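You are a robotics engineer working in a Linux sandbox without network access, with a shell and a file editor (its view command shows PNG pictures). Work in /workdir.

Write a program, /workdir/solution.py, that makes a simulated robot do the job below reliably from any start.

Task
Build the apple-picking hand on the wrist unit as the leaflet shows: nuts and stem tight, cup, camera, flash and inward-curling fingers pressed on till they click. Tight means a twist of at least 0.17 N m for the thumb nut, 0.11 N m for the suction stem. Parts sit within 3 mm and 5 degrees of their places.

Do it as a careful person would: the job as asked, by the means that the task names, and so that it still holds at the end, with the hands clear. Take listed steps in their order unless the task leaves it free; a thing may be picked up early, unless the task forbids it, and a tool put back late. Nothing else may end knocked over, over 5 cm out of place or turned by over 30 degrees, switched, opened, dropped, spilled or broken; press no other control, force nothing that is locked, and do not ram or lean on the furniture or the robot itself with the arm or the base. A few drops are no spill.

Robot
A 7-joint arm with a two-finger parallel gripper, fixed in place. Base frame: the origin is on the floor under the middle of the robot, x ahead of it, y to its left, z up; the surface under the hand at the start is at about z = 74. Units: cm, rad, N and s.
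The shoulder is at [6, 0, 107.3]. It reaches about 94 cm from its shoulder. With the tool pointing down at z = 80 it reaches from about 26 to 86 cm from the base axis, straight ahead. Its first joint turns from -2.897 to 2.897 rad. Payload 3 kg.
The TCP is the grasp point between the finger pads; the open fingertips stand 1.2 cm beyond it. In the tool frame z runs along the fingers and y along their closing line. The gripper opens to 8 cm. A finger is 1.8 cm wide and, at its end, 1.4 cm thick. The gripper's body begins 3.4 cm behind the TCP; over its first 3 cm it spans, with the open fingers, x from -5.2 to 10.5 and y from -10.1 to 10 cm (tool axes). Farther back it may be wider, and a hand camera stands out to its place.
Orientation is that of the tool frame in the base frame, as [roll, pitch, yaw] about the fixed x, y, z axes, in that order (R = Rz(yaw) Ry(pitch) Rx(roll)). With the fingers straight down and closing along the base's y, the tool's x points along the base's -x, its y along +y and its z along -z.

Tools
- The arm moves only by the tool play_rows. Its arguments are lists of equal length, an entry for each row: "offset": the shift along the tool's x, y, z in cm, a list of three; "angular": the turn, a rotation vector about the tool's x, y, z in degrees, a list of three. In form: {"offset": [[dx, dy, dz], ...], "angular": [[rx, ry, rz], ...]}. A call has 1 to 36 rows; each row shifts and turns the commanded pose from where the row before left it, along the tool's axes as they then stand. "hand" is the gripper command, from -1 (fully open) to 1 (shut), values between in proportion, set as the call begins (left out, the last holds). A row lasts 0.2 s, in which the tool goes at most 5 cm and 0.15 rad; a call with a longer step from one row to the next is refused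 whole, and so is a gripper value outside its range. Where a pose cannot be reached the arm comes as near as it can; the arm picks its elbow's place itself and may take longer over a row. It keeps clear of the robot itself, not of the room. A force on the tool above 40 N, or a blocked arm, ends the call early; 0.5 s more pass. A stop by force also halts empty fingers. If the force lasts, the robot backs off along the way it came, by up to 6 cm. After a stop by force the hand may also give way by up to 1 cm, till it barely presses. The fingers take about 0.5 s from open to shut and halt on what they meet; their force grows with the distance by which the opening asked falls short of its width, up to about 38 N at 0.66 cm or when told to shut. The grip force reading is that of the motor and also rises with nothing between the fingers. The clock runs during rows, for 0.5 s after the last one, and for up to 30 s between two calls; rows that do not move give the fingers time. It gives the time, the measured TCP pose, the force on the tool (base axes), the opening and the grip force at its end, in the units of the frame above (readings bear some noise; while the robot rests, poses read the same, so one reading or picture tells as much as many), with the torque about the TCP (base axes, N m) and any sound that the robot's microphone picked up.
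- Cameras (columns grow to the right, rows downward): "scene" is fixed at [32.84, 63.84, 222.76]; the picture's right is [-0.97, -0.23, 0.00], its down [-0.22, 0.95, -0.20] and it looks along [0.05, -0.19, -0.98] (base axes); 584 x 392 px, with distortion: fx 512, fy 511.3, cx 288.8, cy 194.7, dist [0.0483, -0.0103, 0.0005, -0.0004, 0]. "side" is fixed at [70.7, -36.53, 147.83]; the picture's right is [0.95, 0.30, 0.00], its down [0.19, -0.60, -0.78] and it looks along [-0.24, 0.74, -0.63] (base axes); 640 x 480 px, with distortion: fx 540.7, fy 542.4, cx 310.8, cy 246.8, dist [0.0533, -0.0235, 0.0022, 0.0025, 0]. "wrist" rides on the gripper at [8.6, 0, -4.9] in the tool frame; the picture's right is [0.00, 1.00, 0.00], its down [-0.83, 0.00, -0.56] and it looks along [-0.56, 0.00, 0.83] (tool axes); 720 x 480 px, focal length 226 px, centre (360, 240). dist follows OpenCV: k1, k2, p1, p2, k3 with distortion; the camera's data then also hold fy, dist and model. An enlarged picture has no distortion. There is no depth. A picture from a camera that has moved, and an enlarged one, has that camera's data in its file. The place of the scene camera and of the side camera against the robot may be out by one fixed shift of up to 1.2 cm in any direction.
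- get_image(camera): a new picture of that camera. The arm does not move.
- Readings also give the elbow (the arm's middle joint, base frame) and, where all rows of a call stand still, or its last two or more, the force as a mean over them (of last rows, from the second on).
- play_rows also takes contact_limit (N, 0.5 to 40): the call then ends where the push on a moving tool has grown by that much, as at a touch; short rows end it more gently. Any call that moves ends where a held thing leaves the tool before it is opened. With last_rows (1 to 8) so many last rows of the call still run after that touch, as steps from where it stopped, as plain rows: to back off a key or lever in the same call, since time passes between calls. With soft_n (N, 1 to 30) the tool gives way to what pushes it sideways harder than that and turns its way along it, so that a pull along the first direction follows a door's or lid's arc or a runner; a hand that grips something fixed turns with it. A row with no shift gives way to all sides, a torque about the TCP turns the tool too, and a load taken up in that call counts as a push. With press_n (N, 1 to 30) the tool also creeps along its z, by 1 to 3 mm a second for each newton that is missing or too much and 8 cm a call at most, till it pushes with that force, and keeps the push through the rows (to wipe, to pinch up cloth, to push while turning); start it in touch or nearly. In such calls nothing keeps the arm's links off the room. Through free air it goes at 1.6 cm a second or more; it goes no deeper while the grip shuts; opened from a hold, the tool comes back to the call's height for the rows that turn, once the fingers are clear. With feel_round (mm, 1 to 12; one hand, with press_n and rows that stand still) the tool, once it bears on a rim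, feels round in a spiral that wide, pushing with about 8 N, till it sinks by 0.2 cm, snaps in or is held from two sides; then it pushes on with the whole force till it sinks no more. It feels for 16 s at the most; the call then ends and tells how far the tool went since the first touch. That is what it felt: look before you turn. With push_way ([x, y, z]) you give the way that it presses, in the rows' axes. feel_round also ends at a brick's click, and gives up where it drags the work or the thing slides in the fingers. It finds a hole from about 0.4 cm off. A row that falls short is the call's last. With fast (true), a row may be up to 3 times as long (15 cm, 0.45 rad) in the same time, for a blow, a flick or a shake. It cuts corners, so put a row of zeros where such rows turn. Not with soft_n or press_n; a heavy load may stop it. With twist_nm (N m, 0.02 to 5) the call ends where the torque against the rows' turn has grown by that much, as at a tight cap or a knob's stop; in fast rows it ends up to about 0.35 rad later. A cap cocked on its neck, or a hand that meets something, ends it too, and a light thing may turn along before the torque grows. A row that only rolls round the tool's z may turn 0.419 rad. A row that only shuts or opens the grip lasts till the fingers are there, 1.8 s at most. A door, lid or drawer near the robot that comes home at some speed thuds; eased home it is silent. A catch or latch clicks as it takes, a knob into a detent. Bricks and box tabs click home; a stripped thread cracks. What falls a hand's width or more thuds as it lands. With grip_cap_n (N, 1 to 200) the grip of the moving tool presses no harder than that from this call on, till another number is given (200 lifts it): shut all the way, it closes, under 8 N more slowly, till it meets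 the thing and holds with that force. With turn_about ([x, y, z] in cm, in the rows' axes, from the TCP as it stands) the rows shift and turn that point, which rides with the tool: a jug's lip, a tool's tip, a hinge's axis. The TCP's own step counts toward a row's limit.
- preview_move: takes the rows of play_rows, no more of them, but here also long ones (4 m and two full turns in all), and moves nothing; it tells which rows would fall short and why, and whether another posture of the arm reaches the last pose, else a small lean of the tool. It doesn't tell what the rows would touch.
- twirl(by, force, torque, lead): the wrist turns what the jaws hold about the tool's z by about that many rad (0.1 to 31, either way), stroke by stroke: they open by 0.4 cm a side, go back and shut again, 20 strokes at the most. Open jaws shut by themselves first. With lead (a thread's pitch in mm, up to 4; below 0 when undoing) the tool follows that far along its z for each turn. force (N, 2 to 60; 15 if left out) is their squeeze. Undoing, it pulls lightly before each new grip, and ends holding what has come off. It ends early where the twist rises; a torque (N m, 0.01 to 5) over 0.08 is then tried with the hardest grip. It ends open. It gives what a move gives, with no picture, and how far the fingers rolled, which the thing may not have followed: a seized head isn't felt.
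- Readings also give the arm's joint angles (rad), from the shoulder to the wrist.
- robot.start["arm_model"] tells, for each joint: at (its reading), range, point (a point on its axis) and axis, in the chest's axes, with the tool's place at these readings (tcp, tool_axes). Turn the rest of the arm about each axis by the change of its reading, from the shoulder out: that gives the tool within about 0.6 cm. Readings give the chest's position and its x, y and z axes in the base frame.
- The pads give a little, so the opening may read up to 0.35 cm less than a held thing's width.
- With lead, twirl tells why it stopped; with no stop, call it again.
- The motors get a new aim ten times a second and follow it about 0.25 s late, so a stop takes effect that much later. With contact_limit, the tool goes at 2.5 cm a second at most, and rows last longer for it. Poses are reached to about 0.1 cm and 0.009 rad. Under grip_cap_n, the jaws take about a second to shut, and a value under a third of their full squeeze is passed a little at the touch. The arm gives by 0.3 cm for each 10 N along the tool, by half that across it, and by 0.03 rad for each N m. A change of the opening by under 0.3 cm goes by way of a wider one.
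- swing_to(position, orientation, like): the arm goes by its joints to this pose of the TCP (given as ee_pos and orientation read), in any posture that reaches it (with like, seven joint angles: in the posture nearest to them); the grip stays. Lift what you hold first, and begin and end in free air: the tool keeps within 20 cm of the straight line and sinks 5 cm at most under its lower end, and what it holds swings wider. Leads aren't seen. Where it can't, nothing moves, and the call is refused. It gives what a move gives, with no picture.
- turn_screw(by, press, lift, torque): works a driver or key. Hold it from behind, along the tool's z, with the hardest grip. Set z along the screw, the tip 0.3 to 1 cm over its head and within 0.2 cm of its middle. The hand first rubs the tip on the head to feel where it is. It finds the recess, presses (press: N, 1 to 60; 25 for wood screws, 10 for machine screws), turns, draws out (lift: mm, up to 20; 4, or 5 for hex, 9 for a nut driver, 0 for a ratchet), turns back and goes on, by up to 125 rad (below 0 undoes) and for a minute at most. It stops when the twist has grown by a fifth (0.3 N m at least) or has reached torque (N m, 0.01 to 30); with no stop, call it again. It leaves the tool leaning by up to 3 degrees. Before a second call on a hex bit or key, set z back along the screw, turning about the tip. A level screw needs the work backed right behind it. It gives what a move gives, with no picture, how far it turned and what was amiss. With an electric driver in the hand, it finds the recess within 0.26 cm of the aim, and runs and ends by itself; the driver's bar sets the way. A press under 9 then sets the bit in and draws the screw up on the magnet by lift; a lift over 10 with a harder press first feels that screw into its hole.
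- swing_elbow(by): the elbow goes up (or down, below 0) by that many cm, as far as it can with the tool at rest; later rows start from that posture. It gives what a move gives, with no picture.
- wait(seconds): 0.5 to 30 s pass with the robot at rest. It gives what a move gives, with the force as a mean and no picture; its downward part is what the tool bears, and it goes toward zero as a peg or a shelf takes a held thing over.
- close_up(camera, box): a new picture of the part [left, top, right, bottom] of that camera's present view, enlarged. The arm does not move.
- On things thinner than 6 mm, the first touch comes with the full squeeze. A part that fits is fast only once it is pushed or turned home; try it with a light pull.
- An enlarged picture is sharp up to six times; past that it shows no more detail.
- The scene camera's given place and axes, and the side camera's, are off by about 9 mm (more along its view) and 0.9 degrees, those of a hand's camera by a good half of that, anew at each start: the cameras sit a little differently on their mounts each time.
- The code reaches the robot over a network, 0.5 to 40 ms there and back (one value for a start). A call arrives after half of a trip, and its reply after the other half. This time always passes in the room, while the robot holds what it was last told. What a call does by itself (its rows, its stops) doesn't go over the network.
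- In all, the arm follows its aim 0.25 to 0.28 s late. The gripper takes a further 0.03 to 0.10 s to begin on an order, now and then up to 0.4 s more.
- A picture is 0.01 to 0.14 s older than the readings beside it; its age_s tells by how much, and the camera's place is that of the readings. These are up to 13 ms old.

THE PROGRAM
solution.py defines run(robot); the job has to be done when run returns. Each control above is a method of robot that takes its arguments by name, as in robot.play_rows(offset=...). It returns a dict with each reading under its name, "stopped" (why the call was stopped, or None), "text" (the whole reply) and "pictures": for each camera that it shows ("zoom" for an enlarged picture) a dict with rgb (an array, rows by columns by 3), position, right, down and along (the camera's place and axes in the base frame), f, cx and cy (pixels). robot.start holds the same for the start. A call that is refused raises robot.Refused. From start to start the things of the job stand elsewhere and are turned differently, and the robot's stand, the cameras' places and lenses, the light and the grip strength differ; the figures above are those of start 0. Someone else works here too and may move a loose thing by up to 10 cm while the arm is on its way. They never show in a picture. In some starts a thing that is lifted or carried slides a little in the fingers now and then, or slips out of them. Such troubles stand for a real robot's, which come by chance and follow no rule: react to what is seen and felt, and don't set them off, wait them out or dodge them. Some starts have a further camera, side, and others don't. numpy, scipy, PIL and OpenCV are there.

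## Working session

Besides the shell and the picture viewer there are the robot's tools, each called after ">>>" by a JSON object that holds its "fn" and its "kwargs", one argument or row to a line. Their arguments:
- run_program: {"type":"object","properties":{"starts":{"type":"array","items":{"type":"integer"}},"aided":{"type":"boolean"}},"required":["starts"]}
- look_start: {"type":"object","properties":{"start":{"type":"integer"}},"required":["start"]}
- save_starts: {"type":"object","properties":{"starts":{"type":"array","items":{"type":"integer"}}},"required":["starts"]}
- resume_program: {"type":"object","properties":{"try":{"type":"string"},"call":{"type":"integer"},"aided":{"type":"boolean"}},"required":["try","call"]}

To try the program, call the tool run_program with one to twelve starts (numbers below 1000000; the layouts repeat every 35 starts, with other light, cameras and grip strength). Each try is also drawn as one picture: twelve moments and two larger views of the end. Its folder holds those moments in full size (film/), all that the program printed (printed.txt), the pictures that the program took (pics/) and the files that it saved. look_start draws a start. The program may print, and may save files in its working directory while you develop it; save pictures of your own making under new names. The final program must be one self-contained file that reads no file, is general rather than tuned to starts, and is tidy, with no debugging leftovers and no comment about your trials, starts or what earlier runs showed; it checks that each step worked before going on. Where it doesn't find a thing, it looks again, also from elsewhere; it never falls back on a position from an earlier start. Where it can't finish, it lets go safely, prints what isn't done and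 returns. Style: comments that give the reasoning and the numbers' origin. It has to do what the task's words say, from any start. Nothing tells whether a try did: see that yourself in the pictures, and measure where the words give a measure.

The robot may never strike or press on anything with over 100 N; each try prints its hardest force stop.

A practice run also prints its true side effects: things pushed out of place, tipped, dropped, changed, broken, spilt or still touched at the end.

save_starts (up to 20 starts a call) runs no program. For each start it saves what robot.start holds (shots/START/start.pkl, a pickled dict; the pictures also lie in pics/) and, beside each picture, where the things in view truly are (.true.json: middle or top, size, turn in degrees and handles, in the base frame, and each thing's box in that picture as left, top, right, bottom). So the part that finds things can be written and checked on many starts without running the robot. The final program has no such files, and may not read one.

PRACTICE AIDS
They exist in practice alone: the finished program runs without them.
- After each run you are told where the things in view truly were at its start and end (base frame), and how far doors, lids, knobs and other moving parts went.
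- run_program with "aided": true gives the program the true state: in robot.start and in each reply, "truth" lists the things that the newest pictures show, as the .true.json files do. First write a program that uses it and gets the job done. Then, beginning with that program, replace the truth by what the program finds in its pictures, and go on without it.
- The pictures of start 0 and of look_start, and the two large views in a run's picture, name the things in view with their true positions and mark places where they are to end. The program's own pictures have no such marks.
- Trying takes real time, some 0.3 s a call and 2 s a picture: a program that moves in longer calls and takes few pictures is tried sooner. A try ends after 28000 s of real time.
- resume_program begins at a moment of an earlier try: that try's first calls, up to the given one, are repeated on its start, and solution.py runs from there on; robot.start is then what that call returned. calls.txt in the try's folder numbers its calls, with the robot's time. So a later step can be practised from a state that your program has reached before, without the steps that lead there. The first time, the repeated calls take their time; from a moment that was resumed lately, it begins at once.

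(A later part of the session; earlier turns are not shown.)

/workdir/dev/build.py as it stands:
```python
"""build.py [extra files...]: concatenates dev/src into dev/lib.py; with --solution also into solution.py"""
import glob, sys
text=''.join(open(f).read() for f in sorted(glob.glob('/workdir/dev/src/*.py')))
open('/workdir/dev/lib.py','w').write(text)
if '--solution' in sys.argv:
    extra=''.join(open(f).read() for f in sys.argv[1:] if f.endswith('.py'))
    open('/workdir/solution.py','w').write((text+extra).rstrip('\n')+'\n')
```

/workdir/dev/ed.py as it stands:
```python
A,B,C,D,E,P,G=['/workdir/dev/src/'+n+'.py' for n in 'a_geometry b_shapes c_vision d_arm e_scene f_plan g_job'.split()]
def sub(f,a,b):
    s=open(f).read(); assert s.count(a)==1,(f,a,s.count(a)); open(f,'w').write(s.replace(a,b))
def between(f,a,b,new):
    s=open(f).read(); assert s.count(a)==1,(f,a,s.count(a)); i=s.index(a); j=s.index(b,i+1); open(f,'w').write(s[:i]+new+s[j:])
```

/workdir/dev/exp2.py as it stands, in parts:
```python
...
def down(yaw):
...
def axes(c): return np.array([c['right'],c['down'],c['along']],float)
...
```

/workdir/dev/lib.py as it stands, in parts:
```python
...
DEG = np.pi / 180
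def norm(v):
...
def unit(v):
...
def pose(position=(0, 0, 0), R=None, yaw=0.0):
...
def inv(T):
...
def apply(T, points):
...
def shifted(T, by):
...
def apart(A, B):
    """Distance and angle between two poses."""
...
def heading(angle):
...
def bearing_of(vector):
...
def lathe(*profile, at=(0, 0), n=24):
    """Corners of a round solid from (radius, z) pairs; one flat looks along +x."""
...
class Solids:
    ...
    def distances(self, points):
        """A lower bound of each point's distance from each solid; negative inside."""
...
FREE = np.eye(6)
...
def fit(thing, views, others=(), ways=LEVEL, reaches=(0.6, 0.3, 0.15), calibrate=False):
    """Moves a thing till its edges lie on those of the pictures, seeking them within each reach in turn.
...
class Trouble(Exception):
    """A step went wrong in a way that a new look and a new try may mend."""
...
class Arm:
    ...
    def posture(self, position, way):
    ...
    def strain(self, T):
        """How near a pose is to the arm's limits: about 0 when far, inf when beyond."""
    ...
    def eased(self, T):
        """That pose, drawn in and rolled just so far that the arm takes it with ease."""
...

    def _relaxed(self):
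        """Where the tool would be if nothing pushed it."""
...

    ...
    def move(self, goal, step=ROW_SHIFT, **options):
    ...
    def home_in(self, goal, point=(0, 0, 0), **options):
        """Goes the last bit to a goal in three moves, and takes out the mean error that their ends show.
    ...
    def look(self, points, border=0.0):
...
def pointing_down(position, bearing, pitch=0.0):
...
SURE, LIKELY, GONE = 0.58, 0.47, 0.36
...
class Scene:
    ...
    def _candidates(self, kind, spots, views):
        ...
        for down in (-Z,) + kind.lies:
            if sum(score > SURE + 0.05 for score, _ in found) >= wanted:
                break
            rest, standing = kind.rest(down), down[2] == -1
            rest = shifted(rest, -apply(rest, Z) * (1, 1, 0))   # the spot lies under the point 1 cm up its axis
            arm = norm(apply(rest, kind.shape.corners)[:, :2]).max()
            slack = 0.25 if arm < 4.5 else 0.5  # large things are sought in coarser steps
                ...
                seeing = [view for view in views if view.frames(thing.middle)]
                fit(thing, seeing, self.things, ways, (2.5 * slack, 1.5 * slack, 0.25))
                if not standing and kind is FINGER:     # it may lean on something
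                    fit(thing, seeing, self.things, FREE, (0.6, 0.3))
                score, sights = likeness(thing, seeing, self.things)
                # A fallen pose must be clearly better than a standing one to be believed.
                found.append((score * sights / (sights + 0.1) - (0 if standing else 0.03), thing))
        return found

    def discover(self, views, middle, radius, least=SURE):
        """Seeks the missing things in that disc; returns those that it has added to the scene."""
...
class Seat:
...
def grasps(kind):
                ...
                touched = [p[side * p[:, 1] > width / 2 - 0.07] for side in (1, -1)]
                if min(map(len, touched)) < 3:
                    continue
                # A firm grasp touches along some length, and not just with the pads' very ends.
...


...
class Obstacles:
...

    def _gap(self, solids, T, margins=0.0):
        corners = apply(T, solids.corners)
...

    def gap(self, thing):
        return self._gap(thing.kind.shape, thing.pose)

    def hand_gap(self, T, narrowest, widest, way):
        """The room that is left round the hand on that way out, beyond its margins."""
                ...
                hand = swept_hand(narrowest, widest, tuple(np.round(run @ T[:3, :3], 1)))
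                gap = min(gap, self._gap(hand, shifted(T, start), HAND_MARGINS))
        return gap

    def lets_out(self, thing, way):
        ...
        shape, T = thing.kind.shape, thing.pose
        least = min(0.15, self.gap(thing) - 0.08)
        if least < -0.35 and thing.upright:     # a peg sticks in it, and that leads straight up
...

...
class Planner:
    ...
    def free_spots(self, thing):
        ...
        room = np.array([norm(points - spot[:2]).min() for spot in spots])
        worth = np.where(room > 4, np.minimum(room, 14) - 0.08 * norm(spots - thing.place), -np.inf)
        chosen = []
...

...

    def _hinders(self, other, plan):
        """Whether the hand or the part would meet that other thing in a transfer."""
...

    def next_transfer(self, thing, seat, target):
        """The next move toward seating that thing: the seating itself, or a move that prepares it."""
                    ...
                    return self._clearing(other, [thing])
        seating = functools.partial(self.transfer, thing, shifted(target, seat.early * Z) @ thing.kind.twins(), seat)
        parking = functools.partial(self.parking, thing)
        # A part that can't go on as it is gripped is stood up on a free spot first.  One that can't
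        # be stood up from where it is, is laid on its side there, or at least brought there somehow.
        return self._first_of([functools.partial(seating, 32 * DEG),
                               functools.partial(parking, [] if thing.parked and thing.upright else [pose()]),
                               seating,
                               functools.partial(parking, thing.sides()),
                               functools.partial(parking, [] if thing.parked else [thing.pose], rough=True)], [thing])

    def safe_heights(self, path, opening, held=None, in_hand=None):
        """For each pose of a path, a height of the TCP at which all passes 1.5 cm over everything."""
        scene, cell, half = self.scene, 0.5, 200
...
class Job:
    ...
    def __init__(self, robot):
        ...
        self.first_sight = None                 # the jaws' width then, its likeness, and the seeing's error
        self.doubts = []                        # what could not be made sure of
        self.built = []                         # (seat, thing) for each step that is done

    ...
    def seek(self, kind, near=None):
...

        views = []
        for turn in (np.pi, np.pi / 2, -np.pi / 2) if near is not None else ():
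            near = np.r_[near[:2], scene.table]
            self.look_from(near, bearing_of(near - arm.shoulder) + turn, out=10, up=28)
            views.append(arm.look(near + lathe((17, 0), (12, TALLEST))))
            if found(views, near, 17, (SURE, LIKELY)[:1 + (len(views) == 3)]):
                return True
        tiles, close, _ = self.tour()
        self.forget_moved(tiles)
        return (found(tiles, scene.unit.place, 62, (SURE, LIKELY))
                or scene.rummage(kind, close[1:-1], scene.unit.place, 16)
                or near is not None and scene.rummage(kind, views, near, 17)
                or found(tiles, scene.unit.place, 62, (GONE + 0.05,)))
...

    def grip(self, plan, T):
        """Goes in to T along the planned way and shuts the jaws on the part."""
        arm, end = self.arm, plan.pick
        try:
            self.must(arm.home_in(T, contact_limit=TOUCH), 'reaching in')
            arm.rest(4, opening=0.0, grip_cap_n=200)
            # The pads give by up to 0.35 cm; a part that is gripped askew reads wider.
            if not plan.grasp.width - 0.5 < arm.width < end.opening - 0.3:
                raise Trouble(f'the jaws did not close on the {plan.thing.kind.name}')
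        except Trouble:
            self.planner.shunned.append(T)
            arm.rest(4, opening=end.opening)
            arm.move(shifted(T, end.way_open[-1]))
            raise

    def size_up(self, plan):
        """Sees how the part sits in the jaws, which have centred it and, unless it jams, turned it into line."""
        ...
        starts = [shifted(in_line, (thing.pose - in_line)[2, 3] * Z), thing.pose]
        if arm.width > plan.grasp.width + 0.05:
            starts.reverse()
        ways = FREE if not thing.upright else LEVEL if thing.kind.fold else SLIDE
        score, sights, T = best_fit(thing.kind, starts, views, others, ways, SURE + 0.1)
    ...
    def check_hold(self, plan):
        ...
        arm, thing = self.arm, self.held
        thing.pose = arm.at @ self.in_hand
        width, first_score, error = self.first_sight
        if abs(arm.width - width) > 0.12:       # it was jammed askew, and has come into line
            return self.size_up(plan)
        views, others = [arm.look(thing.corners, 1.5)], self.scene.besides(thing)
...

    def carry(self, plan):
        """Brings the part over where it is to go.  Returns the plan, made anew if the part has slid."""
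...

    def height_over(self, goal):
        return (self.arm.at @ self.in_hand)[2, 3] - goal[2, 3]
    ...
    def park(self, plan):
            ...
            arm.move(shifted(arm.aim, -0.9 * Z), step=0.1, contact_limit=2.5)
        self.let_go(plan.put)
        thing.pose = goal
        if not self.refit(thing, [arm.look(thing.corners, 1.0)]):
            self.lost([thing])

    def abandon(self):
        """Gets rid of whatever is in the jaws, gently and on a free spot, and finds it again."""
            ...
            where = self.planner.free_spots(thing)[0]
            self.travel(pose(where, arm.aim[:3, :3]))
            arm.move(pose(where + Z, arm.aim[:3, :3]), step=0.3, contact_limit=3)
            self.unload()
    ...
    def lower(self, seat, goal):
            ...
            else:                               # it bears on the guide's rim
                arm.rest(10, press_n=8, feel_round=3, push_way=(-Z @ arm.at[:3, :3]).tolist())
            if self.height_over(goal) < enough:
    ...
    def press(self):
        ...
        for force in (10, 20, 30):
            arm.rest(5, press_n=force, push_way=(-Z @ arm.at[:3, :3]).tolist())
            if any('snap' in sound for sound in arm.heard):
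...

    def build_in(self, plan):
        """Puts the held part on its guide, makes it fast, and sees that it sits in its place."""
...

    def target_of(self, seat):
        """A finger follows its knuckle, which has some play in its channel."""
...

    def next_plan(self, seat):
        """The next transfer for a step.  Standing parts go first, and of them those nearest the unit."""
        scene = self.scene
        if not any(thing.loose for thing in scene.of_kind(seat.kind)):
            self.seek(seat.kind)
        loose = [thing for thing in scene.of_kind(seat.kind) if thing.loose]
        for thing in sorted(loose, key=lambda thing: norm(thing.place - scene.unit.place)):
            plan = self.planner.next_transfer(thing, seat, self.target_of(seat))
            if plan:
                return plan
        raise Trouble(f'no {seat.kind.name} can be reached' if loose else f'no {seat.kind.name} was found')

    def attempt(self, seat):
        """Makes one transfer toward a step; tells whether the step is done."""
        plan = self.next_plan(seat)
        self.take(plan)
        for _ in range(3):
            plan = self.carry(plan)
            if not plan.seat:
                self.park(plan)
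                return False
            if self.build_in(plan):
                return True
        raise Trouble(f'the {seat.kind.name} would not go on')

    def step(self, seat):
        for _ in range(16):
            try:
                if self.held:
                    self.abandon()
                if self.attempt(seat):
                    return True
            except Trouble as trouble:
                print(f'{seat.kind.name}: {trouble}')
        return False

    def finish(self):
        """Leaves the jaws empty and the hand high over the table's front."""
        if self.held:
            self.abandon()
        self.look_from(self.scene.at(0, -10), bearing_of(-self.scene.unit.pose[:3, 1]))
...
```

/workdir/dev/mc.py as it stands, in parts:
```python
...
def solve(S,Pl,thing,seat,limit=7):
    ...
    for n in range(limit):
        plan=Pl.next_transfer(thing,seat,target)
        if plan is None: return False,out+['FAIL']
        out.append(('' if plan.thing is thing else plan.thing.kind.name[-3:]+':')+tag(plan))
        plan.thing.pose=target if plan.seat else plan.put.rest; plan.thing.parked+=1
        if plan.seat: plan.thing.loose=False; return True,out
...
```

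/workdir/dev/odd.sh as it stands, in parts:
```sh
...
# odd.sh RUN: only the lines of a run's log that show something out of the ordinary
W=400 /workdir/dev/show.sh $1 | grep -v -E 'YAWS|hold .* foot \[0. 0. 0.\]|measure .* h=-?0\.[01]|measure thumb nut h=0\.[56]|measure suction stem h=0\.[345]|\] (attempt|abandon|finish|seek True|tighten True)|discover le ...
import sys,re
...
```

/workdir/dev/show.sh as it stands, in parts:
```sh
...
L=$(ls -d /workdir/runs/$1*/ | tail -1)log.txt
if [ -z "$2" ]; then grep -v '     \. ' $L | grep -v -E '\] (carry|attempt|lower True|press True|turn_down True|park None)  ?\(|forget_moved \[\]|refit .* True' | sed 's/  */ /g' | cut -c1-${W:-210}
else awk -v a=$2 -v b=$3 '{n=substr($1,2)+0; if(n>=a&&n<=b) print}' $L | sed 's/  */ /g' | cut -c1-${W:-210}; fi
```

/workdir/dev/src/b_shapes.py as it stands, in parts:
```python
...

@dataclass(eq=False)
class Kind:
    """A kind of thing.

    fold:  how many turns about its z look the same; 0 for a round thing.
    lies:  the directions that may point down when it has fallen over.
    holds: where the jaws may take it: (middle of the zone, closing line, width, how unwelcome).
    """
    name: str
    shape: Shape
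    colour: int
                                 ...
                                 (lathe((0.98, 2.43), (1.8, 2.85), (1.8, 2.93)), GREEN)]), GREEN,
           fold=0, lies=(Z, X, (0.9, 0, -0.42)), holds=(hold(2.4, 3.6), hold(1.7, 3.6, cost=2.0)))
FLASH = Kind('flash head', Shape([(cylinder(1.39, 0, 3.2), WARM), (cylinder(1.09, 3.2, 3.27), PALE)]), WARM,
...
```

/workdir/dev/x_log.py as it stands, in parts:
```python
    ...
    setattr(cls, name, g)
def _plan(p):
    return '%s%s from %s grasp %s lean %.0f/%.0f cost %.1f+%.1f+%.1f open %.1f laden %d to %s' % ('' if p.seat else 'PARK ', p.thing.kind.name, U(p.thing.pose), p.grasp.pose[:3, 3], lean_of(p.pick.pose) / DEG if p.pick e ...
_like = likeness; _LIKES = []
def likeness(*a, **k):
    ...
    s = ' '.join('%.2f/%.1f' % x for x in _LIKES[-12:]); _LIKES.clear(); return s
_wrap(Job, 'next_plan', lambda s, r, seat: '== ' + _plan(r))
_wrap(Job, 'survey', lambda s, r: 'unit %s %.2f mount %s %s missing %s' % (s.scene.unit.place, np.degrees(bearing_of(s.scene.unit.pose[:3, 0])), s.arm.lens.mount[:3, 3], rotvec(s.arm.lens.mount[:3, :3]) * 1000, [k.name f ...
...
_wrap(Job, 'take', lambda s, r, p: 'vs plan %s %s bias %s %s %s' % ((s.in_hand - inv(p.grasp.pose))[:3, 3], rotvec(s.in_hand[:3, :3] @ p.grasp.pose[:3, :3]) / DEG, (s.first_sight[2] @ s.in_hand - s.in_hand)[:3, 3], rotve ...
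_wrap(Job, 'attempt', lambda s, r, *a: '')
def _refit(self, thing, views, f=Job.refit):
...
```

```bash
cd /workdir/dev; export OMP_NUM_THREADS=1 OPENBLAS_NUM_THREADS=1; cat /tmp/m0.txt | tail -3; cat > e2.py <<'E'
from ed import *
sub(B,"hold(1.7, 3.6, cost=2.0)","hold(0.5, 1.96, cost=2.0)")
E
python3 e2.py; python3 build.py; python3 t_mc.py 12,28; python3 - <<'E'
from mc import *
for g in grasps(CUP):
    if g.width<2: print(g.pose[:3,3].round(2),g.pose[:3,2].round(2),round(g.cost,1),end=' | ')
E
```

```text
28 BAD start16 9 on cup [0. 0. 1.] [-24.6  -2.8   1.5] r58 R180[0/0] FAIL 19s
124 ok  start3 13 finger [-1. -0. -0.] [ 12.8 -11.2   1.2] r54 ger:P0[0/0] ger:P0[0/0] P0[27/60] S[0/0] 6s
1 BAD start11 7 mb nut [ 0.9  0.  -0.5] [ 6.2 -2.   1.9] r53 FAIL 58s
12 ok  start19 9 on cup [0. 0. 1.] [-18.5  -2.6   1.5] r64 P90[45/35+10] P0[45/35+10] S[0/0] 7s
28 ok  start16 9 on cup [0. 0. 1.] [-24.6  -2.8   1.5] r58 P90[45/35+10] P0[45/35+10] S[0/0] 6s
[0.  0.  0.5] [ 0.  0. -1.] 2.0 | [0.  0.  0.8] [ 0.  0. -1.] 2.1 | [0.  0.  1.1] [ 0.  0. -1.] 2.2 | [0.  0.  1.4] [ 0.  0. -1.] 2.3 | [0.  0.  1.7] [ 0.  0. -1.] 2.4 | [0. 0. 2.] [ 0.  0. -1.] 2.4 | [0.  0.  0.5] [-0.26  0.   -0.97] 2.0 | [0.08 0.   0.79] [-0.26  0.   -0.97] 2.1 | [0.16 0.   1.08] [-0.26  0.   -0.97] 2.2 | [0.23 0.   1.37] [-0.26  0.   -0.97] 2.3 | [0.31 0.   1.66] [-0.26  0.   -0.97] 2.4 | [0.39 0.   1.95] [-0.26  0.   -0.97] 2.4 | [0.  0.  0.5] [-0.5   0.   -0.87] 2.0 | [0.15 0.   0.76] [-0.5   0.   -0.87] 2.1 | [0.3  0.   1.02] [-0.5   0.   -0.87] 2.2 | [0.45 0.   1.28] [-0.5   0.   -0.87] 2.3 | [0.6  0.   1.54] [-0.5   0.   -0.87] 2.4 | [0.75 0.   1.8 ] [-0.5   0.   -0.87] 2.4 | [0.  0.  0.5] [-0.71  0.   -0.71] 2.0 | [0.21 0.   0.71] [-0.71  0.   -0.71] 2.1 | [0.42 0.   0.92] [-0.71  0.   -0.71] 2.2 |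 [0.64 0.   1.14] [-0.71  0.   -0.71] 2.3 | [0.85 0.   1.35] [-0.71  0.   -0.71] 2.4 | [1.06 0.   1.56] [-0.71  0.   -0.71] 2.4 | [0.  0.  0.5] [-0.87  0.   -0.5 ] 2.0 | [0.26 0.   0.65] [-0.87  0.   -0.5 ] 2.1 | [0.52 0.   0.8 ] [-0.87  0.   -0.5 ] 2.2 | [0.78 0.   0.95] [-0.87  0.   -0.5 ] 2.3 | [1.04 0.   1.1 ] [-0.87  0.   -0.5 ] 2.4 | [1.3  0.   1.25] [-0.87  0.   -0.5 ] 2.4 | [0.  0.  0.5] [-0.97  0.   -0.26] 2.0 | [0.29 0.   0.58] [-0.97  0.   -0.26] 2.1 | [0.58 0.   0.66] [-0.97  0.   -0.26] 2.2 | [0.87 0.   0.73] [-0.97  0.   -0.26] 2.3 | [1.16 0.   0.81] [-0.97  0.   -0.26] 2.4 | [1.45 0.   0.89] [-0.97  0.   -0.26] 2.4 | [0.  0.  0.5] [-1.  0. -0.] 2.0 | [0.3 0.  0.5] [-1.  0. -0.] 2.1 | [0.6 0.  0.5] [-1.  0. -0.] 2.2 | [0.9 0.  0.5] [-1.  0. -0.] 2.3 | [1.2 0.  0.5] [-1.  0. -0.] 2.8 | [1.5 0.  0.5] [-1.  0. -0.] 3.5 | [0.  0.  0.5] [-0.97  0.    0.26] 2.0 | [0.29 0.   0.42] [-0.97  0.    0.26] 2.1 | [0.58 0.   0.34] [-0.97  0.    0.26] 2.2 | [0.87 0.   0.27] [-0.97  0.    0.26] 2.9 | [1.16 0.   0.19] [-0.97  0.    0.26] 3.5 | [0.  0.  0.5] [-0.87  0.    0.5 ] 2.0 | [0.26 0.   0.35] [-0.87  0.    0.5 ] 2.1 | [0.52 0.   0.2 ] [-0.87  0.    0.5 ] 2.2 | [0.78 0.   0.05] [-0.87  0.    0.5 ] 2.8 | [ 1.04  0.   -0.1 ] [-0.87  0.    0.5 ] 3.5 | [0.  0.  0.5] [-0.71  0.    0.71] 2.0 | [0.21 0.   0.29] [-0.71  0.    0.71] 2.1 | [0.42 0.   0.08] [-0.71  0.    0.71] 2.2 | [ 0.64  0.   -0.14] [-0.71  0.    0.71] 2.7 | [ 0.85  0.   -0.35] [-0.71  0.    0.71] 3.7 | [0.  0.  0.5] [-0.5   0.    0.87] 2.0 | [0.15 0.   0.24] [-0.5   0.    0.87] 2.1 | [ 0.3   0.   -0.02] [-0.5   0.    0.87] 2.2 | [ 0.45  0.   -0.28] [-0.5   0.    0.87] 2.7 | [ 0.6   0.   -0.54] [-0.5   0.    0.87] 3.7 | [0.  0.  0.5] [-0.26  0.    0.97] 2.0 | [0.08 0.   0.21] [-0.26  0.    0.97] 2.1 | [ 0.16  0.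   -0.08] [-0.26  0.    0.97] 2.2 | [ 0.23  0.   -0.37] [-0.26  0.    0.97] 2.9 | [ 0.31  0.   -0.66] [-0.26  0.    0.97] 3.9 | [0.  0.  0.5] [-0.  0.  1.] 2.0 | [0.  0.  0.2] [-0.  0.  1.] 2.1 | [ 0.   0.  -0.1] [-0.  0.  1.] 2.2 | [ 0.   0.  -0.4] [-0.  0.  1.] 3.2 | [ 0.   0.  -0.7] [-0.  0.  1.] 4.1 | [0.  0.  0.5] [0.26 0.   0.97] 2.0 | [-0.08  0.    0.21] [0.26 0.   0.97] 2.1 | [-0.16  0.   -0.08] [0.26 0.   0.97] 2.2 | [-0.23  0.   -0.37] [0.26 0.   0.97] 2.9 | [-0.31  0.   -0.66] [0.26 0.   0.97] 3.9 | [0.  0.  0.5] [0.5  0.   0.87] 2.0 | [-0.15  0.    0.24] [0.5  0.   0.87] 2.1 | [-0.3   0.   -0.02] [0.5  0.   0.87] 2.2 | [-0.45  0.   -0.28] [0.5  0.   0.87] 2.7 | [-0.6   0.   -0.54] [0.5  0.   0.87] 3.8 | [0.  0.  0.5] [0.71 0.   0.71] 2.0 | [-0.21  0.    0.29] [0.71 0.   0.71] 2.1 | [-0.42  0.    0.08] [0.71 0.   0.71] 2.2 | [-0.64  0.   -0.14] [0.71 0.   0.71] 2.7 | [-0.85  0.   -0.35] [0.71 0.   0.71] 3.8 | [0.  0.  0.5] [0.87 0.   0.5 ] 2.0 | [-0.26  0.    0.35] [0.87 0.   0.5 ] 2.1 | [-0.52  0.    0.2 ] [0.87 0.   0.5 ] 2.2 | [-0.78  0.    0.05] [0.87 0.   0.5 ] 2.8 | [-1.04  0.   -0.1 ] [0.87 0.   0.5 ] 3.5 | [0.  0.  0.5] [0.97 0.   0.26] 2.0 | [-0.29  0.    0.42] [0.97 0.   0.26] 2.1 | [-0.58  0.    0.34] [0.97 0.   0.26] 2.2 | [-0.87  0.    0.27] [0.97 0.   0.26] 2.9 | [-1.16  0.    0.19] [0.97 0.   0.26] 3.5 | [0.  0.  0.5] [1. 0. 0.] 2.0 | [-0.3  0.   0.5] [1. 0. 0.] 2.1 | [-0.6  0.   0.5] [1. 0. 0.] 2.2 | [-0.9  0.   0.5] [1. 0. 0.] 2.3 | [-1.2  0.   0.5] [1. 0. 0.] 2.8 | [-1.5  0.   0.5] [1. 0. 0.] 3.5 | [0.  0.  0.5] [ 0.97  0.   -0.26] 2.0 | [-0.29  0.    0.58] [ 0.97  0.   -0.26] 2.1 | [-0.58  0.    0.66] [ 0.97  0.   -0.26] 2.2 | [-0.87  0.    0.73] [ 0.97  0.   -0.26] 2.3 | [-1.16  0.    0.81] [ 0.97  0.   -0.26] 2.4 | [-1.45  0.    0.89] [ 0.97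  0.   -0.26] 2.4 | [0.  0.  0.5] [ 0.87  0.   -0.5 ] 2.0 | [-0.26  0.    0.65] [ 0.87  0.   -0.5 ] 2.1 | [-0.52  0.    0.8 ] [ 0.87  0.   -0.5 ] 2.2 | [-0.78  0.    0.95] [ 0.87  0.   -0.5 ] 2.3 | [-1.04  0.    1.1 ] [ 0.87  0.   -0.5 ] 2.4 | [-1.3   0.    1.25] [ 0.87  0.   -0.5 ] 2.4 | [0.  0.  0.5] [ 0.71  0.   -0.71] 2.0 | [-0.21  0.    0.71] [ 0.71  0.   -0.71] 2.1 | [-0.42  0.    0.92] [ 0.71  0.   -0.71] 2.2 | [-0.64  0.    1.14] [ 0.71  0.   -0.71] 2.3 | [-0.85  0.    1.35] [ 0.71  0.   -0.71] 2.4 | [-1.06  0.    1.56] [ 0.71  0.   -0.71] 2.4 | [0.  0.  0.5] [ 0.5   0.   -0.87] 2.0 | [-0.15  0.    0.76] [ 0.5   0.   -0.87] 2.1 | [-0.3   0.    1.02] [ 0.5   0.   -0.87] 2.2 | [-0.45  0.    1.28] [ 0.5   0.   -0.87] 2.3 | [-0.6   0.    1.54] [ 0.5   0.   -0.87] 2.4 | [-0.75  0.    1.8 ] [ 0.5   0.   -0.87] 2.4 | [0.  0.  0.5] [ 0.26  0.   -0.97] 2.0 | [-0.08  0.    0.79] [ 0.26  0.   -0.97] 2.1 | [-0.16  0.    1.08] [ 0.26  0.   -0.97] 2.2 | [-0.23  0.    1.37] [ 0.26  0.   -0.97] 2.3 | [-0.31  0.    1.66] [ 0.26  0.   -0.97] 2.4 | [-0.39  0.    1.95] [ 0.26  0.   -0.97] 2.4 | 
```

```bash
cd /workdir/dev; export OMP_NUM_THREADS=1 OPENBLAS_NUM_THREADS=1; cat > e2.py <<'E'
from ed import *
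sub(P,"                if min(map(len, touched)) < 3:\n","                if min(map(len, touched)) < 3 or np.abs(p[:, 1]).max() > width / 2 + 0.2:\n")
# ---- scene
sub(E,"""            rest, standing = kind.rest(down), down[2] == -1
            rest = shifted(rest, -apply(rest, Z) * (1, 1, 0))   # the spot lies under the point 1 cm up its axis
""","""            rest, standing = kind.rest(down), down[2] == -1
            rest = shifted(rest, -apply(rest, Z) * (1, 1, 0))   # the spot lies under the point 1 cm up its axis
""")
sub(E,"""                fit(thing, seeing, self.things, ways, (2.5 * slack, 1.5 * slack, 0.25))
                if not standing and kind is FINGER:     # it may lean on something
                    fit(thing, seeing, self.things, FREE, (0.6, 0.3))
                score, sights = likeness(thing, seeing, self.things)
                # A fallen pose must be clearly better than a standing one to be believed.
                found.append((score * sights / (sights + 0.1) - (0 if standing else 0.03), thing))
""","""                fit(thing, seeing, self.things, ways, (2.5 * slack, 1.5 * slack, 0.25))
                guesses = [(thing, 0 if standing else 0.03)]
                if not standing and len(seeing) > 1:    # it may lean on something; one view can't tell
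                    guesses.append((Thing(kind, thing.pose, thing.loose), 0.08))
                    fit(guesses[1][0], seeing, self.things, FREE, (0.9, 0.6, 0.3, 0.2))
                for guess, doubt in guesses:            # an odd pose must fit clearly better to be believed
                    score, sights = likeness(guess, seeing, self.things)
                    found.append((score * sights / (sights + 0.1) - doubt, guess))
""")
sub(E,"""            if sum(score > SURE + 0.05 for score, _ in found) >= wanted:
                break
""","""            if down[2] > -1 and sum(score > SURE + 0.05 and thing.upright for score, thing in found) >= wanted:
                break
""")
# ---- job
between(G,"        views = []\n        for turn in (np.pi","        tiles, close, _ = self.tour()",'''        views = []
        if near is not None:
            near = np.r_[near[:2], scene.table]
            for turn in (np.pi / 2, np.pi, -np.pi / 2):
                self.look_from(near, bearing_of(near - arm.shoulder) + turn, out=10, up=28)
                views.append(arm.look(near + lathe((17, 0), (12, TALLEST))))
            if found(views, near, 17, (SURE, LIKELY)):
                return True
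''')
sub(G,"""                or near is not None and scene.rummage(kind, views, near, 17)""","""                or bool(views) and scene.rummage(kind, views, near, 17)""")
between(G,"    def grip(self, plan, T):","    def size_up(",'''    def grip(self, plan, T):
        """Goes in to T along the planned way and shuts the jaws on the part."""
        arm, end = self.arm, plan.pick
        if arm.home_in(T, contact_limit=TOUCH):
            arm.rest(4, opening=0.0, grip_cap_n=200)
            # The pads give by up to 0.35 cm; a part that is gripped askew reads wider.
            if (EMPTY if plan.grasp.rough else plan.grasp.width - 0.5) < arm.width < end.opening - 0.3:
                return
        self.planner.shunned.append(T)
        arm.rest(4, opening=end.opening)
        arm.move(shifted(arm.aim, end.way_open[-1]), contact_limit=2 * TOUCH)
        self.lost([plan.thing])

''')
sub(G,"""        if arm.width > plan.grasp.width + 0.05:
            starts.reverse()
""","""        if plan.grasp.rough:
            middle = arm.at[:3, 3]
            starts = [pose(middle, yaw=turn) @ pose(-middle) @ starts[0] for turn in (0, 0.35, -0.35, 0.7, -0.7)]
        elif arm.width > plan.grasp.width + 0.05:
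            starts.reverse()
""")
between(G,"    def carry(self, plan):","    def height_over(",'''    def adapted(self, plan):
        """That plan, or a new one if the part sits otherwise in the fingers than it counts with."""
        thing, seat, goal = plan.thing, plan.seat, plan.put.part
        shift, turn = apart(goal @ inv(self.in_hand), plan.put.pose)
        if shift < 0.3 and turn < 4 * DEG:
            return plan
        held = Grasp(inv(self.in_hand), plan.grasp.width, rough=plan.grasp.rough)
        plan = (seat and self.planner.transfer(thing, goal @ thing.kind.twins(), seat, held=held)
                or self.planner.parking(thing, [pose(), *thing.sides(), thing.pose], held=held))
        if not plan:
            raise Trouble(f'the {thing.kind.name} sits badly in the fingers')
        return plan

    def carry(self, plan):
        """Brings the part over where it is to go.  Returns the plan, made anew if the part has slid."""
        arm, done = self.arm, None
        for _ in range(5):
            plan = self.adapted(plan)
            if plan is done:
                return plan
            goal, seat, done = plan.put.part, plan.seat, plan
            above = shifted(goal, (self.scene.table + seat.guide - goal[2, 3] + 1.5 if seat else 2.0) * Z)
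            self.travel(above @ inv(self.in_hand))
            if not arm.move(above @ inv(self.in_hand), contact_limit=TOUCH):
                self.must(arm.move(shifted(arm.aim, 1.5 * Z)), 'carrying')
            self.check_hold(plan)
        raise Trouble(f'the {plan.thing.kind.name} keeps sliding in the fingers')

''')
sub(G,"""        self.let_go(plan.put)
        thing.pose = goal
""","""        self.let_go(plan.put)
        thing.pose, thing.parked = plan.put.rest, thing.parked + 1
""")
sub(G,"""            self.travel(pose(where, arm.aim[:3, :3]))
""","""            self.travel(arm.eased(pose(where, arm.aim[:3, :3])))
""")
between(G,"    def build_in(self, plan):","    def target_of(",'''    def put_on(self, plan):
        """Puts the held part on its guide, and presses it on if it is one that clicks; tells if it went on."""
        arm, seat = self.arm, plan.seat
        arm.heard.clear()
        if not (self.lower(seat, plan.put.part) and (not seat.click or self.press())):
            self.planner.shunned.append(plan.put.pose)
            self.unload()
            arm.move(shifted(arm.aim, (self.scene.table + seat.guide + 1.5 - (arm.at @ self.in_hand)[2, 3]) * Z),
                     step=0.3)
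            return False
        plan.thing.loose, self.placed = not seat.click, plan
        self.let_go(plan.put)
        return True

    def secure(self):
        """Sees that the part just put on sits in its place, and screws it down if it has a thread.

        What has clicked, or has been turned onto its thread, is never pulled at again.
        """
        thing, seat = self.placed.thing, self.placed.seat
        target = shifted(self.placed.put.part, -seat.early * Z)
        height, tight = self.measure(thing, target), not seat.torque
        for _ in range(3):
            if seat.torque and height is not None and not (tight and height < 0.25):
                thing.loose = False
                tight = self.turn_down(seat, thing, target)
                height = self.measure(thing, target)
        self.placed = None
        if height is None:
            self.lost([thing], target[:3, 3])
        if height > 0.25 and thing.loose:
            raise Trouble(f'the {thing.kind.name} is not home')
        if seat.torque and (height > 0.25 or not tight):
            self.doubts.append(f'A {thing.kind.name} could not be shown to be down and tight.')
        thing.loose = False
        self.built.append((seat, thing))

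''')
between(G,"    def next_plan(self, seat):","    def finish(",'''    def next_plan(self, seat):
        """The next transfer for a step, for the part nearest the unit that allows one.

        Where none does, they may have been seen wrongly and are sought anew.
        """
        scene = self.scene
        for tries_left in (2, 1, 0):
            loose = [thing for thing in scene.of_kind(seat.kind) if thing.loose]
            for thing in sorted(loose, key=lambda thing: norm(thing.place - scene.unit.place)):
                plan = self.planner.next_transfer(thing, seat, self.target_of(seat))
                if plan:
                    return plan
            if tries_left:
                self.planner.shunned.clear()
                scene.things = scene.besides(*loose)
                for near in [thing.place for thing in loose] or [None]:
                    self.seek(seat.kind, near)
        print(f'No {seat.kind.name} ' + ('can be reached.' if loose else 'was found.'))
        return None

    def transfer(self, plan):
        """Takes a part and parks it, or puts it on the unit."""
        self.take(plan)
        for _ in range(3):
            plan = self.carry(plan)
            if not plan.seat:
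                return self.park(plan)
            if self.put_on(plan):
                return None
        raise Trouble(f'the {plan.thing.kind.name} would not go on')

    def step(self, seat):
        """Builds one part in; tells whether that has worked."""
        for _ in range(24):
            try:
                if self.held:
                    self.abandon()
                if self.placed:
                    self.secure()
                    return True
                plan = self.next_plan(seat)
                if not plan:
                    break
                self.transfer(plan)
            except Trouble as trouble:
                print(f'{seat.kind.name}: {trouble}')
        return False

''')
sub(G,"""        self.doubts = []                        # what could not be made sure of
""","""        self.placed = None                      # the transfer whose part is on the unit but not yet secured
        self.doubts = []                        # what could not be made sure of
""")
sub(G,"""        thing.pose = arm.at @ self.in_hand
        arm.rest(4, opening=end.opening)
        self.held, start = None, arm.aim
""","""        thing.pose, self.held = arm.at @ self.in_hand, None
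        arm.rest(4, opening=end.opening)
        start = arm.aim
""")
E
python3 e2.py; python3 build.py
sed -i "s/_wrap(Job, 'attempt', lambda s, r, \*a: '')/_wrap(Job, 'transfer', lambda s, r, *a: ''); _wrap(Job, 'secure', lambda s, r, *a: '')/; s/lambda s, r, seat: '== ' + _plan(r))/lambda s, r, seat: r and '== ' + _plan(r))/; s/('' if p.seat else 'PARK ', p.thing/('' if p.seat else 'ROUGH ' if p.grasp.rough else 'PARK ', p.thing/" x_log.py
sed -i 's/(carry|attempt|/(carry|transfer|secure|/' show.sh; sed -i 's/(attempt|abandon/(transfer|secure|abandon/' odd.sh
(timeout 500 python3 t_mc.py 200 300 > /tmp/m0.txt 2>&1 &) ; timeout 500 python3 t_mc.py 29,12,28,36,0,35,25,16,7,4 > /tmp/m1.txt 2>&1; cat /tmp/m1.txt;  timeout 300 python3 t_mc.py 300 400 > /tmp/m1.txt 2>&1
```

```text
29 ok  start17 14 finger [0. 1. 0.] [20.3  0.5  1. ] r76 P90[0/0] P90[0/0] P90[0/0] P0[45/45] S[0/0] 8s
12 ok  start19 9 on cup [0. 0. 1.] [-18.5  -2.6   1.5] r64 P90[45/35+10] P0[45/35+10] S[0/0] 4s
28 ok  start16 9 on cup [0. 0. 1.] [-24.6  -2.8   1.5] r58 P90[45/35+10] P0[45/35+10] S[0/0] 4s
36 ok  start13 5 mb nut [-0. -0. -1.] [-0.1 -8.6  1.2] r50 ger:P0[0/0] S[30/30] 21s
0 ok  start2 12 finger [-0. -1. -0.] [ 3.7 16.5  1. ] r75 P90[0/0] P0[30/60] S[0/0] 6s
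35 ok  start10 1  block [-0. -1. -0.] [-8.1 12.   1. ] r69 R90[0/0] P0[15/45+30] S[0/0] 22s
25 ok  start10 7 mb nut [1. 0. 0.] [16.3  5.4  1.2] r68 P90[0/0] S[30/60] 6s
16 ok  start13 8 n stem [1. 0. 0.] [-17.1  -2.6   1.2] r58 P90[0/0] P0[45/25+20] S[0/0] 8s
7 ok  start15 14 finger [-0. -1. -0.] [21.5  0.9  1. ] r73 P90[0/0] P0[45/45] S[0/0] 4s
4 ok  start3 10 camera [0. 0. 1.] [11.8  4.8  1.7] r70 R180[0/0] P90[45/25+20] P0[45/35+10] S[0/0] 23s
```

```bash
cd /workdir/dev; cat /tmp/m0.txt /tmp/m1.txt | wc -l; grep -h -v ' ok ' /tmp/m0.txt /tmp/m1.txt; echo; cat /tmp/m0.txt /tmp/m1.txt | grep ' ok ' | awk '{n=gsub(/\]/,"]"); if(n>=6) print}' | cut -c1-200
```

```text
43
208 BAD start16 13 finger [ 1.   0.  -0.1] [ 5.6 -3.1  2.2] r58 FAIL 38s
306 BAD start13 12 finger [-0. -1. -0.] [-3.  -9.2  1. ] r50 FAIL 54s
313 BAD start4 4  cover [0. 0. 1.] [10.1 13.7  1.1] r77 R180[0/0] FAIL 14s
318 BAD start16 1  block [1. 0. 0.] [-7.2 -4.4  2.6] r54 FAIL 28s

200 ok  start2 0 e gear [1. 0. 0.] [ 2.5 -6.1  2.6] r53 ger:P0[0/0] R90[20/20] P0[30/30+30] S[0/0] 86s
203 ok  start4 4  cover [0. 0. 1.] [-0.2 12.1  1.1] r74 R180[0/0] tem:P0[0/0] P0[60/60+60] S[0/0] 25s
217 ok  start15 11 h head [0. 0. 1.] [ 3.8 -9.4  1.6] r58 ger:P0[0/0] P90[45/35+10] P0[45/35+10] S[0/0] 21s
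221 ok  start11 5 mb nut [1. 0. 0.] [15.6 -6.   1.2] r52 P90[15/5+10] ger:P0[0/0] ger:P0[0/0] P90[0/0] S[30/60] 11s
222 ok  start19 6 mb nut [1. 0. 0.] [ 3.3 -6.3  2. ] r58 ger:P0[0/0] R90[20/20] P0[30/50+10] S[0/0] 95s
311 ok  start11 5 mb nut [0. 0. 1.] [13.2  3.   1.2] r60 P90[30/30+30] ger:P0[0/0] ger:P0[0/0] P90[0/0] S[30/60] 15s
```

```bash
cd /workdir; for f in runs/01[345]*/log.txt; do python3 - $f <<'E'
import sys,re
L=open(sys.argv[1]).read().splitlines(); last=None
for i,l in enumerate(L):
    if '] take vs' in l: last=i
    if 'held thing left' in l and 'play' in l and last is not None:
        if any('DROPPED' in x for x in L[last:i+3]): continue
        seq=[re.sub(r'.*offs=(\d+).*-> (\[.*?\]).* w ([\d.]+) q7 \S+ (thud)?.*',r'\1r\2w\3\4',x).replace('  ',' ') for x in L[last-2:i+1] if 'play' in x]
        print(sys.argv[1][5:16],re.sub(r' +',' ',' '.join(seq))[:230], re.search(r'row \d+',l)[0])
E
done
```

```text
013_start1/ 4r[-40.61 -13.5 2.7 ]w1.93 1r[-40.66 -13.5 6.7 ]w1.93 4r[-40.7 -13.52 15.16]w1.93 12r[ 2.15 -2.84 15.1 ]w0.00thud row 12
014_start11 4r[12.33 -6.34 1.64]w2.43 1r[12.31 -6.41 5.73]w2.43 4r[12.08 -6.17 14.25]w0.00 5r[12.01 -6.12 14.33]w0.00 row 1
014_start11 4r[-35.37 0.2 1.9 ]w2.43 1r[-35.26 0.25 5.95]w2.43 4r[-35.29 -0.05 14.48]w0.00 9r[-35.09 -0.01 14.53]w0.00 row 1
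014_start11 4r[33.76 -2.94 9.48]w1.77 1r[33.71 -3.1 13.27]w1.77 4r[33.87 -2.84 22.38]w1.77 13r[ 7.54 -2.42 22.12]w0.01thud row 12
015_start15 4r[21.1 -7.16 9.51]w1.78 1r[21.15 -7.25 13.42]w0.02 4r[21.17 -7.21 13.93]w0.02 row 2
015_start15 4r[20.93 -7.06 9.32]w1.78 1r[20.94 -7.1 13.15]w1.74 4r[20.91 -7.13 21.68]w1.74 2r[21.07 -7.21 21.79]w1.74 3r[21.15 -7.4 11.26]w1.74 5r[21.06 -7.29 23.07]w0.00thud 2r[21. -7.14 23.13]w0.00 row 2
015_start15 4r[20.85 -7.15 9.23]w1.75 1r[20.96 -7.19 13.18]w1.75 4r[21.04 -6.93 21.74]w1.75 2r[21.14 -7.12 21.69]w0.00thud 3r[21.1 -7.1 21.23]w0.00 row 1
015_start16 4r[ 2.63 14.78 2.09]w2.56 1r[ 2.71 14.86 5.81]w2.56 4r[ 2.68 14.63 14.7 ]w2.56 16r[-23.88 8.17 14.6 ]w2.56 3r[-23.88 8.27 4.14]w2.56 1r[-23.96 8.38 3.58]w2.56 1r[-23.95 8.47 3.14]w2.56 1r[-23.95 8.5 2.72]w2.56 10r[-23.9 8.43 2.1 ] row 1
015_start3/ 4r[ 5.73 13.54 1.9 ]w0.98 1r[ 5.83 13.51 5.98]w0.88 4r[ 5.81 13.5 14.45]w0.88 9r[-0.07 11.1 14.26]w0.02thud row 3
015_start3/ 4r[-29.19 0.82 1.96]w1.76 1r[-29.22 0.86 5.92]w1.76 4r[-29.13 0.79 14.47]w0.02thud 15r[-28.52 0.47 15.15]w0.02 row 3
```

```bash
cd /workdir/dev; export OMP_NUM_THREADS=1 OPENBLAS_NUM_THREADS=1; pkill -f t_mc.py; cat > e2.py <<'E'
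from ed import *
between(P,"    def _gap(self, solids, T, margins=0.0):","    def gap(self, thing):",'''    def _gap(self, solids, T, margins=0.0, enough=-np.inf):
        """The least distance of the points from those solids.  A sample is tried first for one under enough."""
        lowest = apply(T, solids.corners)[:, 2].min()
        for stride in (23, 1):
            i = stride * np.flatnonzero(self.points[::stride, 2] > lowest - 1)
            p = apply(inv(T), self.points[i])
            near = ((p > solids.corners.min(0) - 1.5) & (p < solids.corners.max(0) + 1.5)).all(1)
            gap = (solids.distances(p[near]) - margins - self.margins[i[near], None]).min(initial=1.0)
            if gap < enough:
                break
        return gap

''')
sub(P,"gap = min(gap, self._gap(hand, shifted(T, start), HAND_MARGINS))","gap = min(gap, self._gap(hand, shifted(T, start), HAND_MARGINS, enough=0))")
sub(P,"""    def gap(self, thing):
        return self._gap(thing.kind.shape, thing.pose)

""","")
sub(P,"least = min(0.15, self.gap(thing) - 0.08)","least = min(0.15, self._gap(shape, T) - 0.08)")
sub(P,"np.minimum(room, 14) - 0.08","np.minimum(room, 20) - 0.1")
sub(P,'''@dataclass
class Site:''','''@dataclass
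class Drag:
    """The shut jaws, in that pose, bear on a part's top and draw it along the run."""
    thing: Thing
    pose: np.ndarray
    run: np.ndarray


@dataclass
class Site:''')
sub(P,'''    def _hinders(self''','''    def drag(self, thing):
        """A way to draw a part away from the unit, for one that the jaws can't get round; or None."""
        scene, skin = self.scene, thing.skin
        around = Obstacles(scene.besides(thing), thing.place, scene.table)
        top = skin[np.argmax(skin[:, 2] - 0.7 * norm((skin - skin.mean(0))[:, :2]))]
        runs = [6 * heading(bearing_of(top - scene.unit.place) + a * DEG) for a in (0, 25, -25, 50, -50, 75, -75)]
        runs = [run for run in runs if around.lets_out(thing, [0.3 * Z, 0.3 * Z + run])]
        for pitch, run, bearing in itertools.product((0, 20, -20, 40, -40), runs[:3], range(0, 360, 15)):
            T = pointing_down(top, bearing * DEG, pitch * DEG) @ pose((PAD[0] * np.sign(pitch), 0, -PAD[2]))
            if (self.arm.strain(T) < 3 and around.links_clear(T, self.arm.posture(T[:3, 3], T[:3, 2]))
                    and all(around.hand_gap(shifted(T, z * Z), 0, 0, [run]) > 0 for z in (0, 1))):
                return Drag(thing, T, run)
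        return None

    def _hinders(self''')
between(P,"        seating = functools.partial(self.transfer","    def safe_heights(",'''        seating = functools.partial(self.transfer, thing, shifted(target, seat.early * Z) @ thing.kind.twins(), seat)
        parking = functools.partial(self.parking, thing)
        # A part that can't go on as it is gripped is stood up on a free spot first.  One that can't
        # be stood up from where it is, is laid on its side there, or at least brought there somehow.
        attempts = [functools.partial(seating, 32 * DEG),
                    functools.partial(parking, [] if thing.parked and thing.upright else [pose()]),
                    seating,
                    functools.partial(parking, thing.sides()),
                    functools.partial(parking, [] if thing.parked else [thing.pose], rough=True)]
        return self._first_of(attempts, [thing]) or (None if thing.parked else self.drag(thing))

''')
sub(P,"def next_transfer(self, thing, seat, target):","def next_move(self, thing, seat, target):")
sub(G,"self.planner.next_transfer(","self.planner.next_move(")
sub(G,'''    def abandon(self):''','''    def drag(self, plan):
        """Draws a part out under a light fingertip; the pads hold it better than the table does."""
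        arm, above = self.arm, shifted(plan.pose, Z)
        self.travel(shifted(above, plan.run), 0.0)
        self.feel_along([shifted(above, plan.run), above], 'reaching in')
        if not arm.move(shifted(above, -1.6 * Z), step=0.1, contact_limit=2):
            arm.move(shifted(arm.aim, plan.run), step=0.3, press_n=3, push_way=arm.downward())
        arm.move(shifted(above, plan.run), contact_limit=TOUCH)
        self.lost([plan.thing], plan.thing.middle + plan.run)

    def abandon(self):''')
sub(G,"feel_round=3, push_way=(-Z @ arm.at[:3, :3]).tolist())","feel_round=3, push_way=arm.downward())")
sub(G,"press_n=force, push_way=(-Z @ arm.at[:3, :3]).tolist())","press_n=force, push_way=arm.downward())")
sub(D,'''    def _relaxed(self):''','''    def downward(self):
        """That direction in the tool's axes."""
        return (-Z @ self.at[:3, :3]).tolist()

    def _relaxed(self):''')
sub(G,"                self.transfer(plan)\n","                (self.drag if isinstance(plan, Drag) else self.transfer)(plan)\n")
E
python3 e2.py; python3 build.py
python3 - <<'E'
import re
s=open('mc.py').read()
s=s.replace("plan=Pl.next_transfer(thing,seat,target)","plan=Pl.next_move(thing,seat,target)").replace("        out.append(('' if","        if isinstance(plan,Drag):\n            out.append('D%.0f'%(lean_of(plan.pose)/DEG)); p=shifted(thing.pose,plan.run); z=S.grounded(apply(p,thing.kind.shape.corners))[:,2].max(); thing.pose=shifted(p,(z-apply(p,thing.kind.shape.corners)[:,2].min())*Z); continue\n        out.append(('' if")
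open('mc.py','w').write(s)
s=open('x_log.py').read()
s=s.replace("def _plan(p):\n","def _plan(p):\n    if isinstance(p, Drag): return 'DRAG %s from %s tool %s run %s' % (p.thing.kind.name, U(p.thing.pose), U(p.pose), p.run)\n")
open('x_log.py','w').write(s)
s=open('t_plan.py').read().replace('next_transfer','next_move').replace('plan.put.part','plan.put.rest; plan.thing.parked+=1')
open('t_plan.py','w').write(s)
E
(timeout 550 python3 t_mc.py 1,19,23,30,33,100,29,221 > /tmp/m0.txt 2>&1 &) ; timeout 550 python3 t_mc.py 102,117,208,306,313,318,311,200 > /tmp/m1.txt 2>&1; sleep 20; cat /tmp/m0.txt /tmp/m1.txt
```

```text
1 BAD start11 7 mb nut [ 0.9  0.  -0.5] [ 6.2 -2.   1.9] r53 FAIL 26s
19 BAD start17 8 n stem [-0. -0. -1.] [-7.6  2.5  2.4] r71 FAIL 21s
23 BAD start4 0 e gear [1. 0. 0.] [5.4 4.1 2.6] r67 FAIL 23s
30 BAD start2 1  block [-0.7  0.   0.7] [-11.2  -1.5   1. ] r58 FAIL 21s
33 BAD start4 13 finger [-0. -1. -0.] [-2.9  6.3  1.8] r68 FAIL 63s
100 ok  start2 11 h head [-0. -0. -1.] [10.5  0.6  1.6] r60 R0[55/55] S[0/0] 30s
29 ok  start17 14 finger [0. 1. 0.] [20.3  0.5  1. ] r76 P90[0/0] P90[0/0] P0[45/45] S[0/0] 5s
221 ok  start11 5 mb nut [1. 0. 0.] [15.6 -6.   1.2] r52 P90[15/5+10] S[30/60] 5s
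102 BAD start19 6 mb nut [ 0.9  0.  -0.5] [ 7.3 -3.9  1.9] r60 FAIL 22s
117 BAD start15 1  block [-0. -0. -1.] [3.8 6.6 2.7] r74 FAIL 20s
208 BAD start16 13 finger [ 1.   0.  -0.1] [ 5.6 -3.1  2.2] r58 FAIL 37s
306 BAD start13 12 finger [-0. -1. -0.] [-3.  -9.2  1. ] r50 FAIL 41s
313 BAD start4 4  cover [0. 0. 1.] [10.1 13.7  1.1] r77 R180[0/0] FAIL 16s
318 ok  start16 1  block [1. 0. 0.] [-7.2 -4.4  2.6] r54 D0 R90[0/0] P0[30/50+10] S[0/0] 33s
311 ok  start11 5 mb nut [0. 0. 1.] [13.2  3.   1.2] r60 P90[30/30+30] S[30/60] 4s
200 ok  start2 0 e gear [1. 0. 0.] [ 2.5 -6.1  2.6] r53 ger:P0[0/0] R90[20/20] P0[30/30+30] S[0/0] 35s
```

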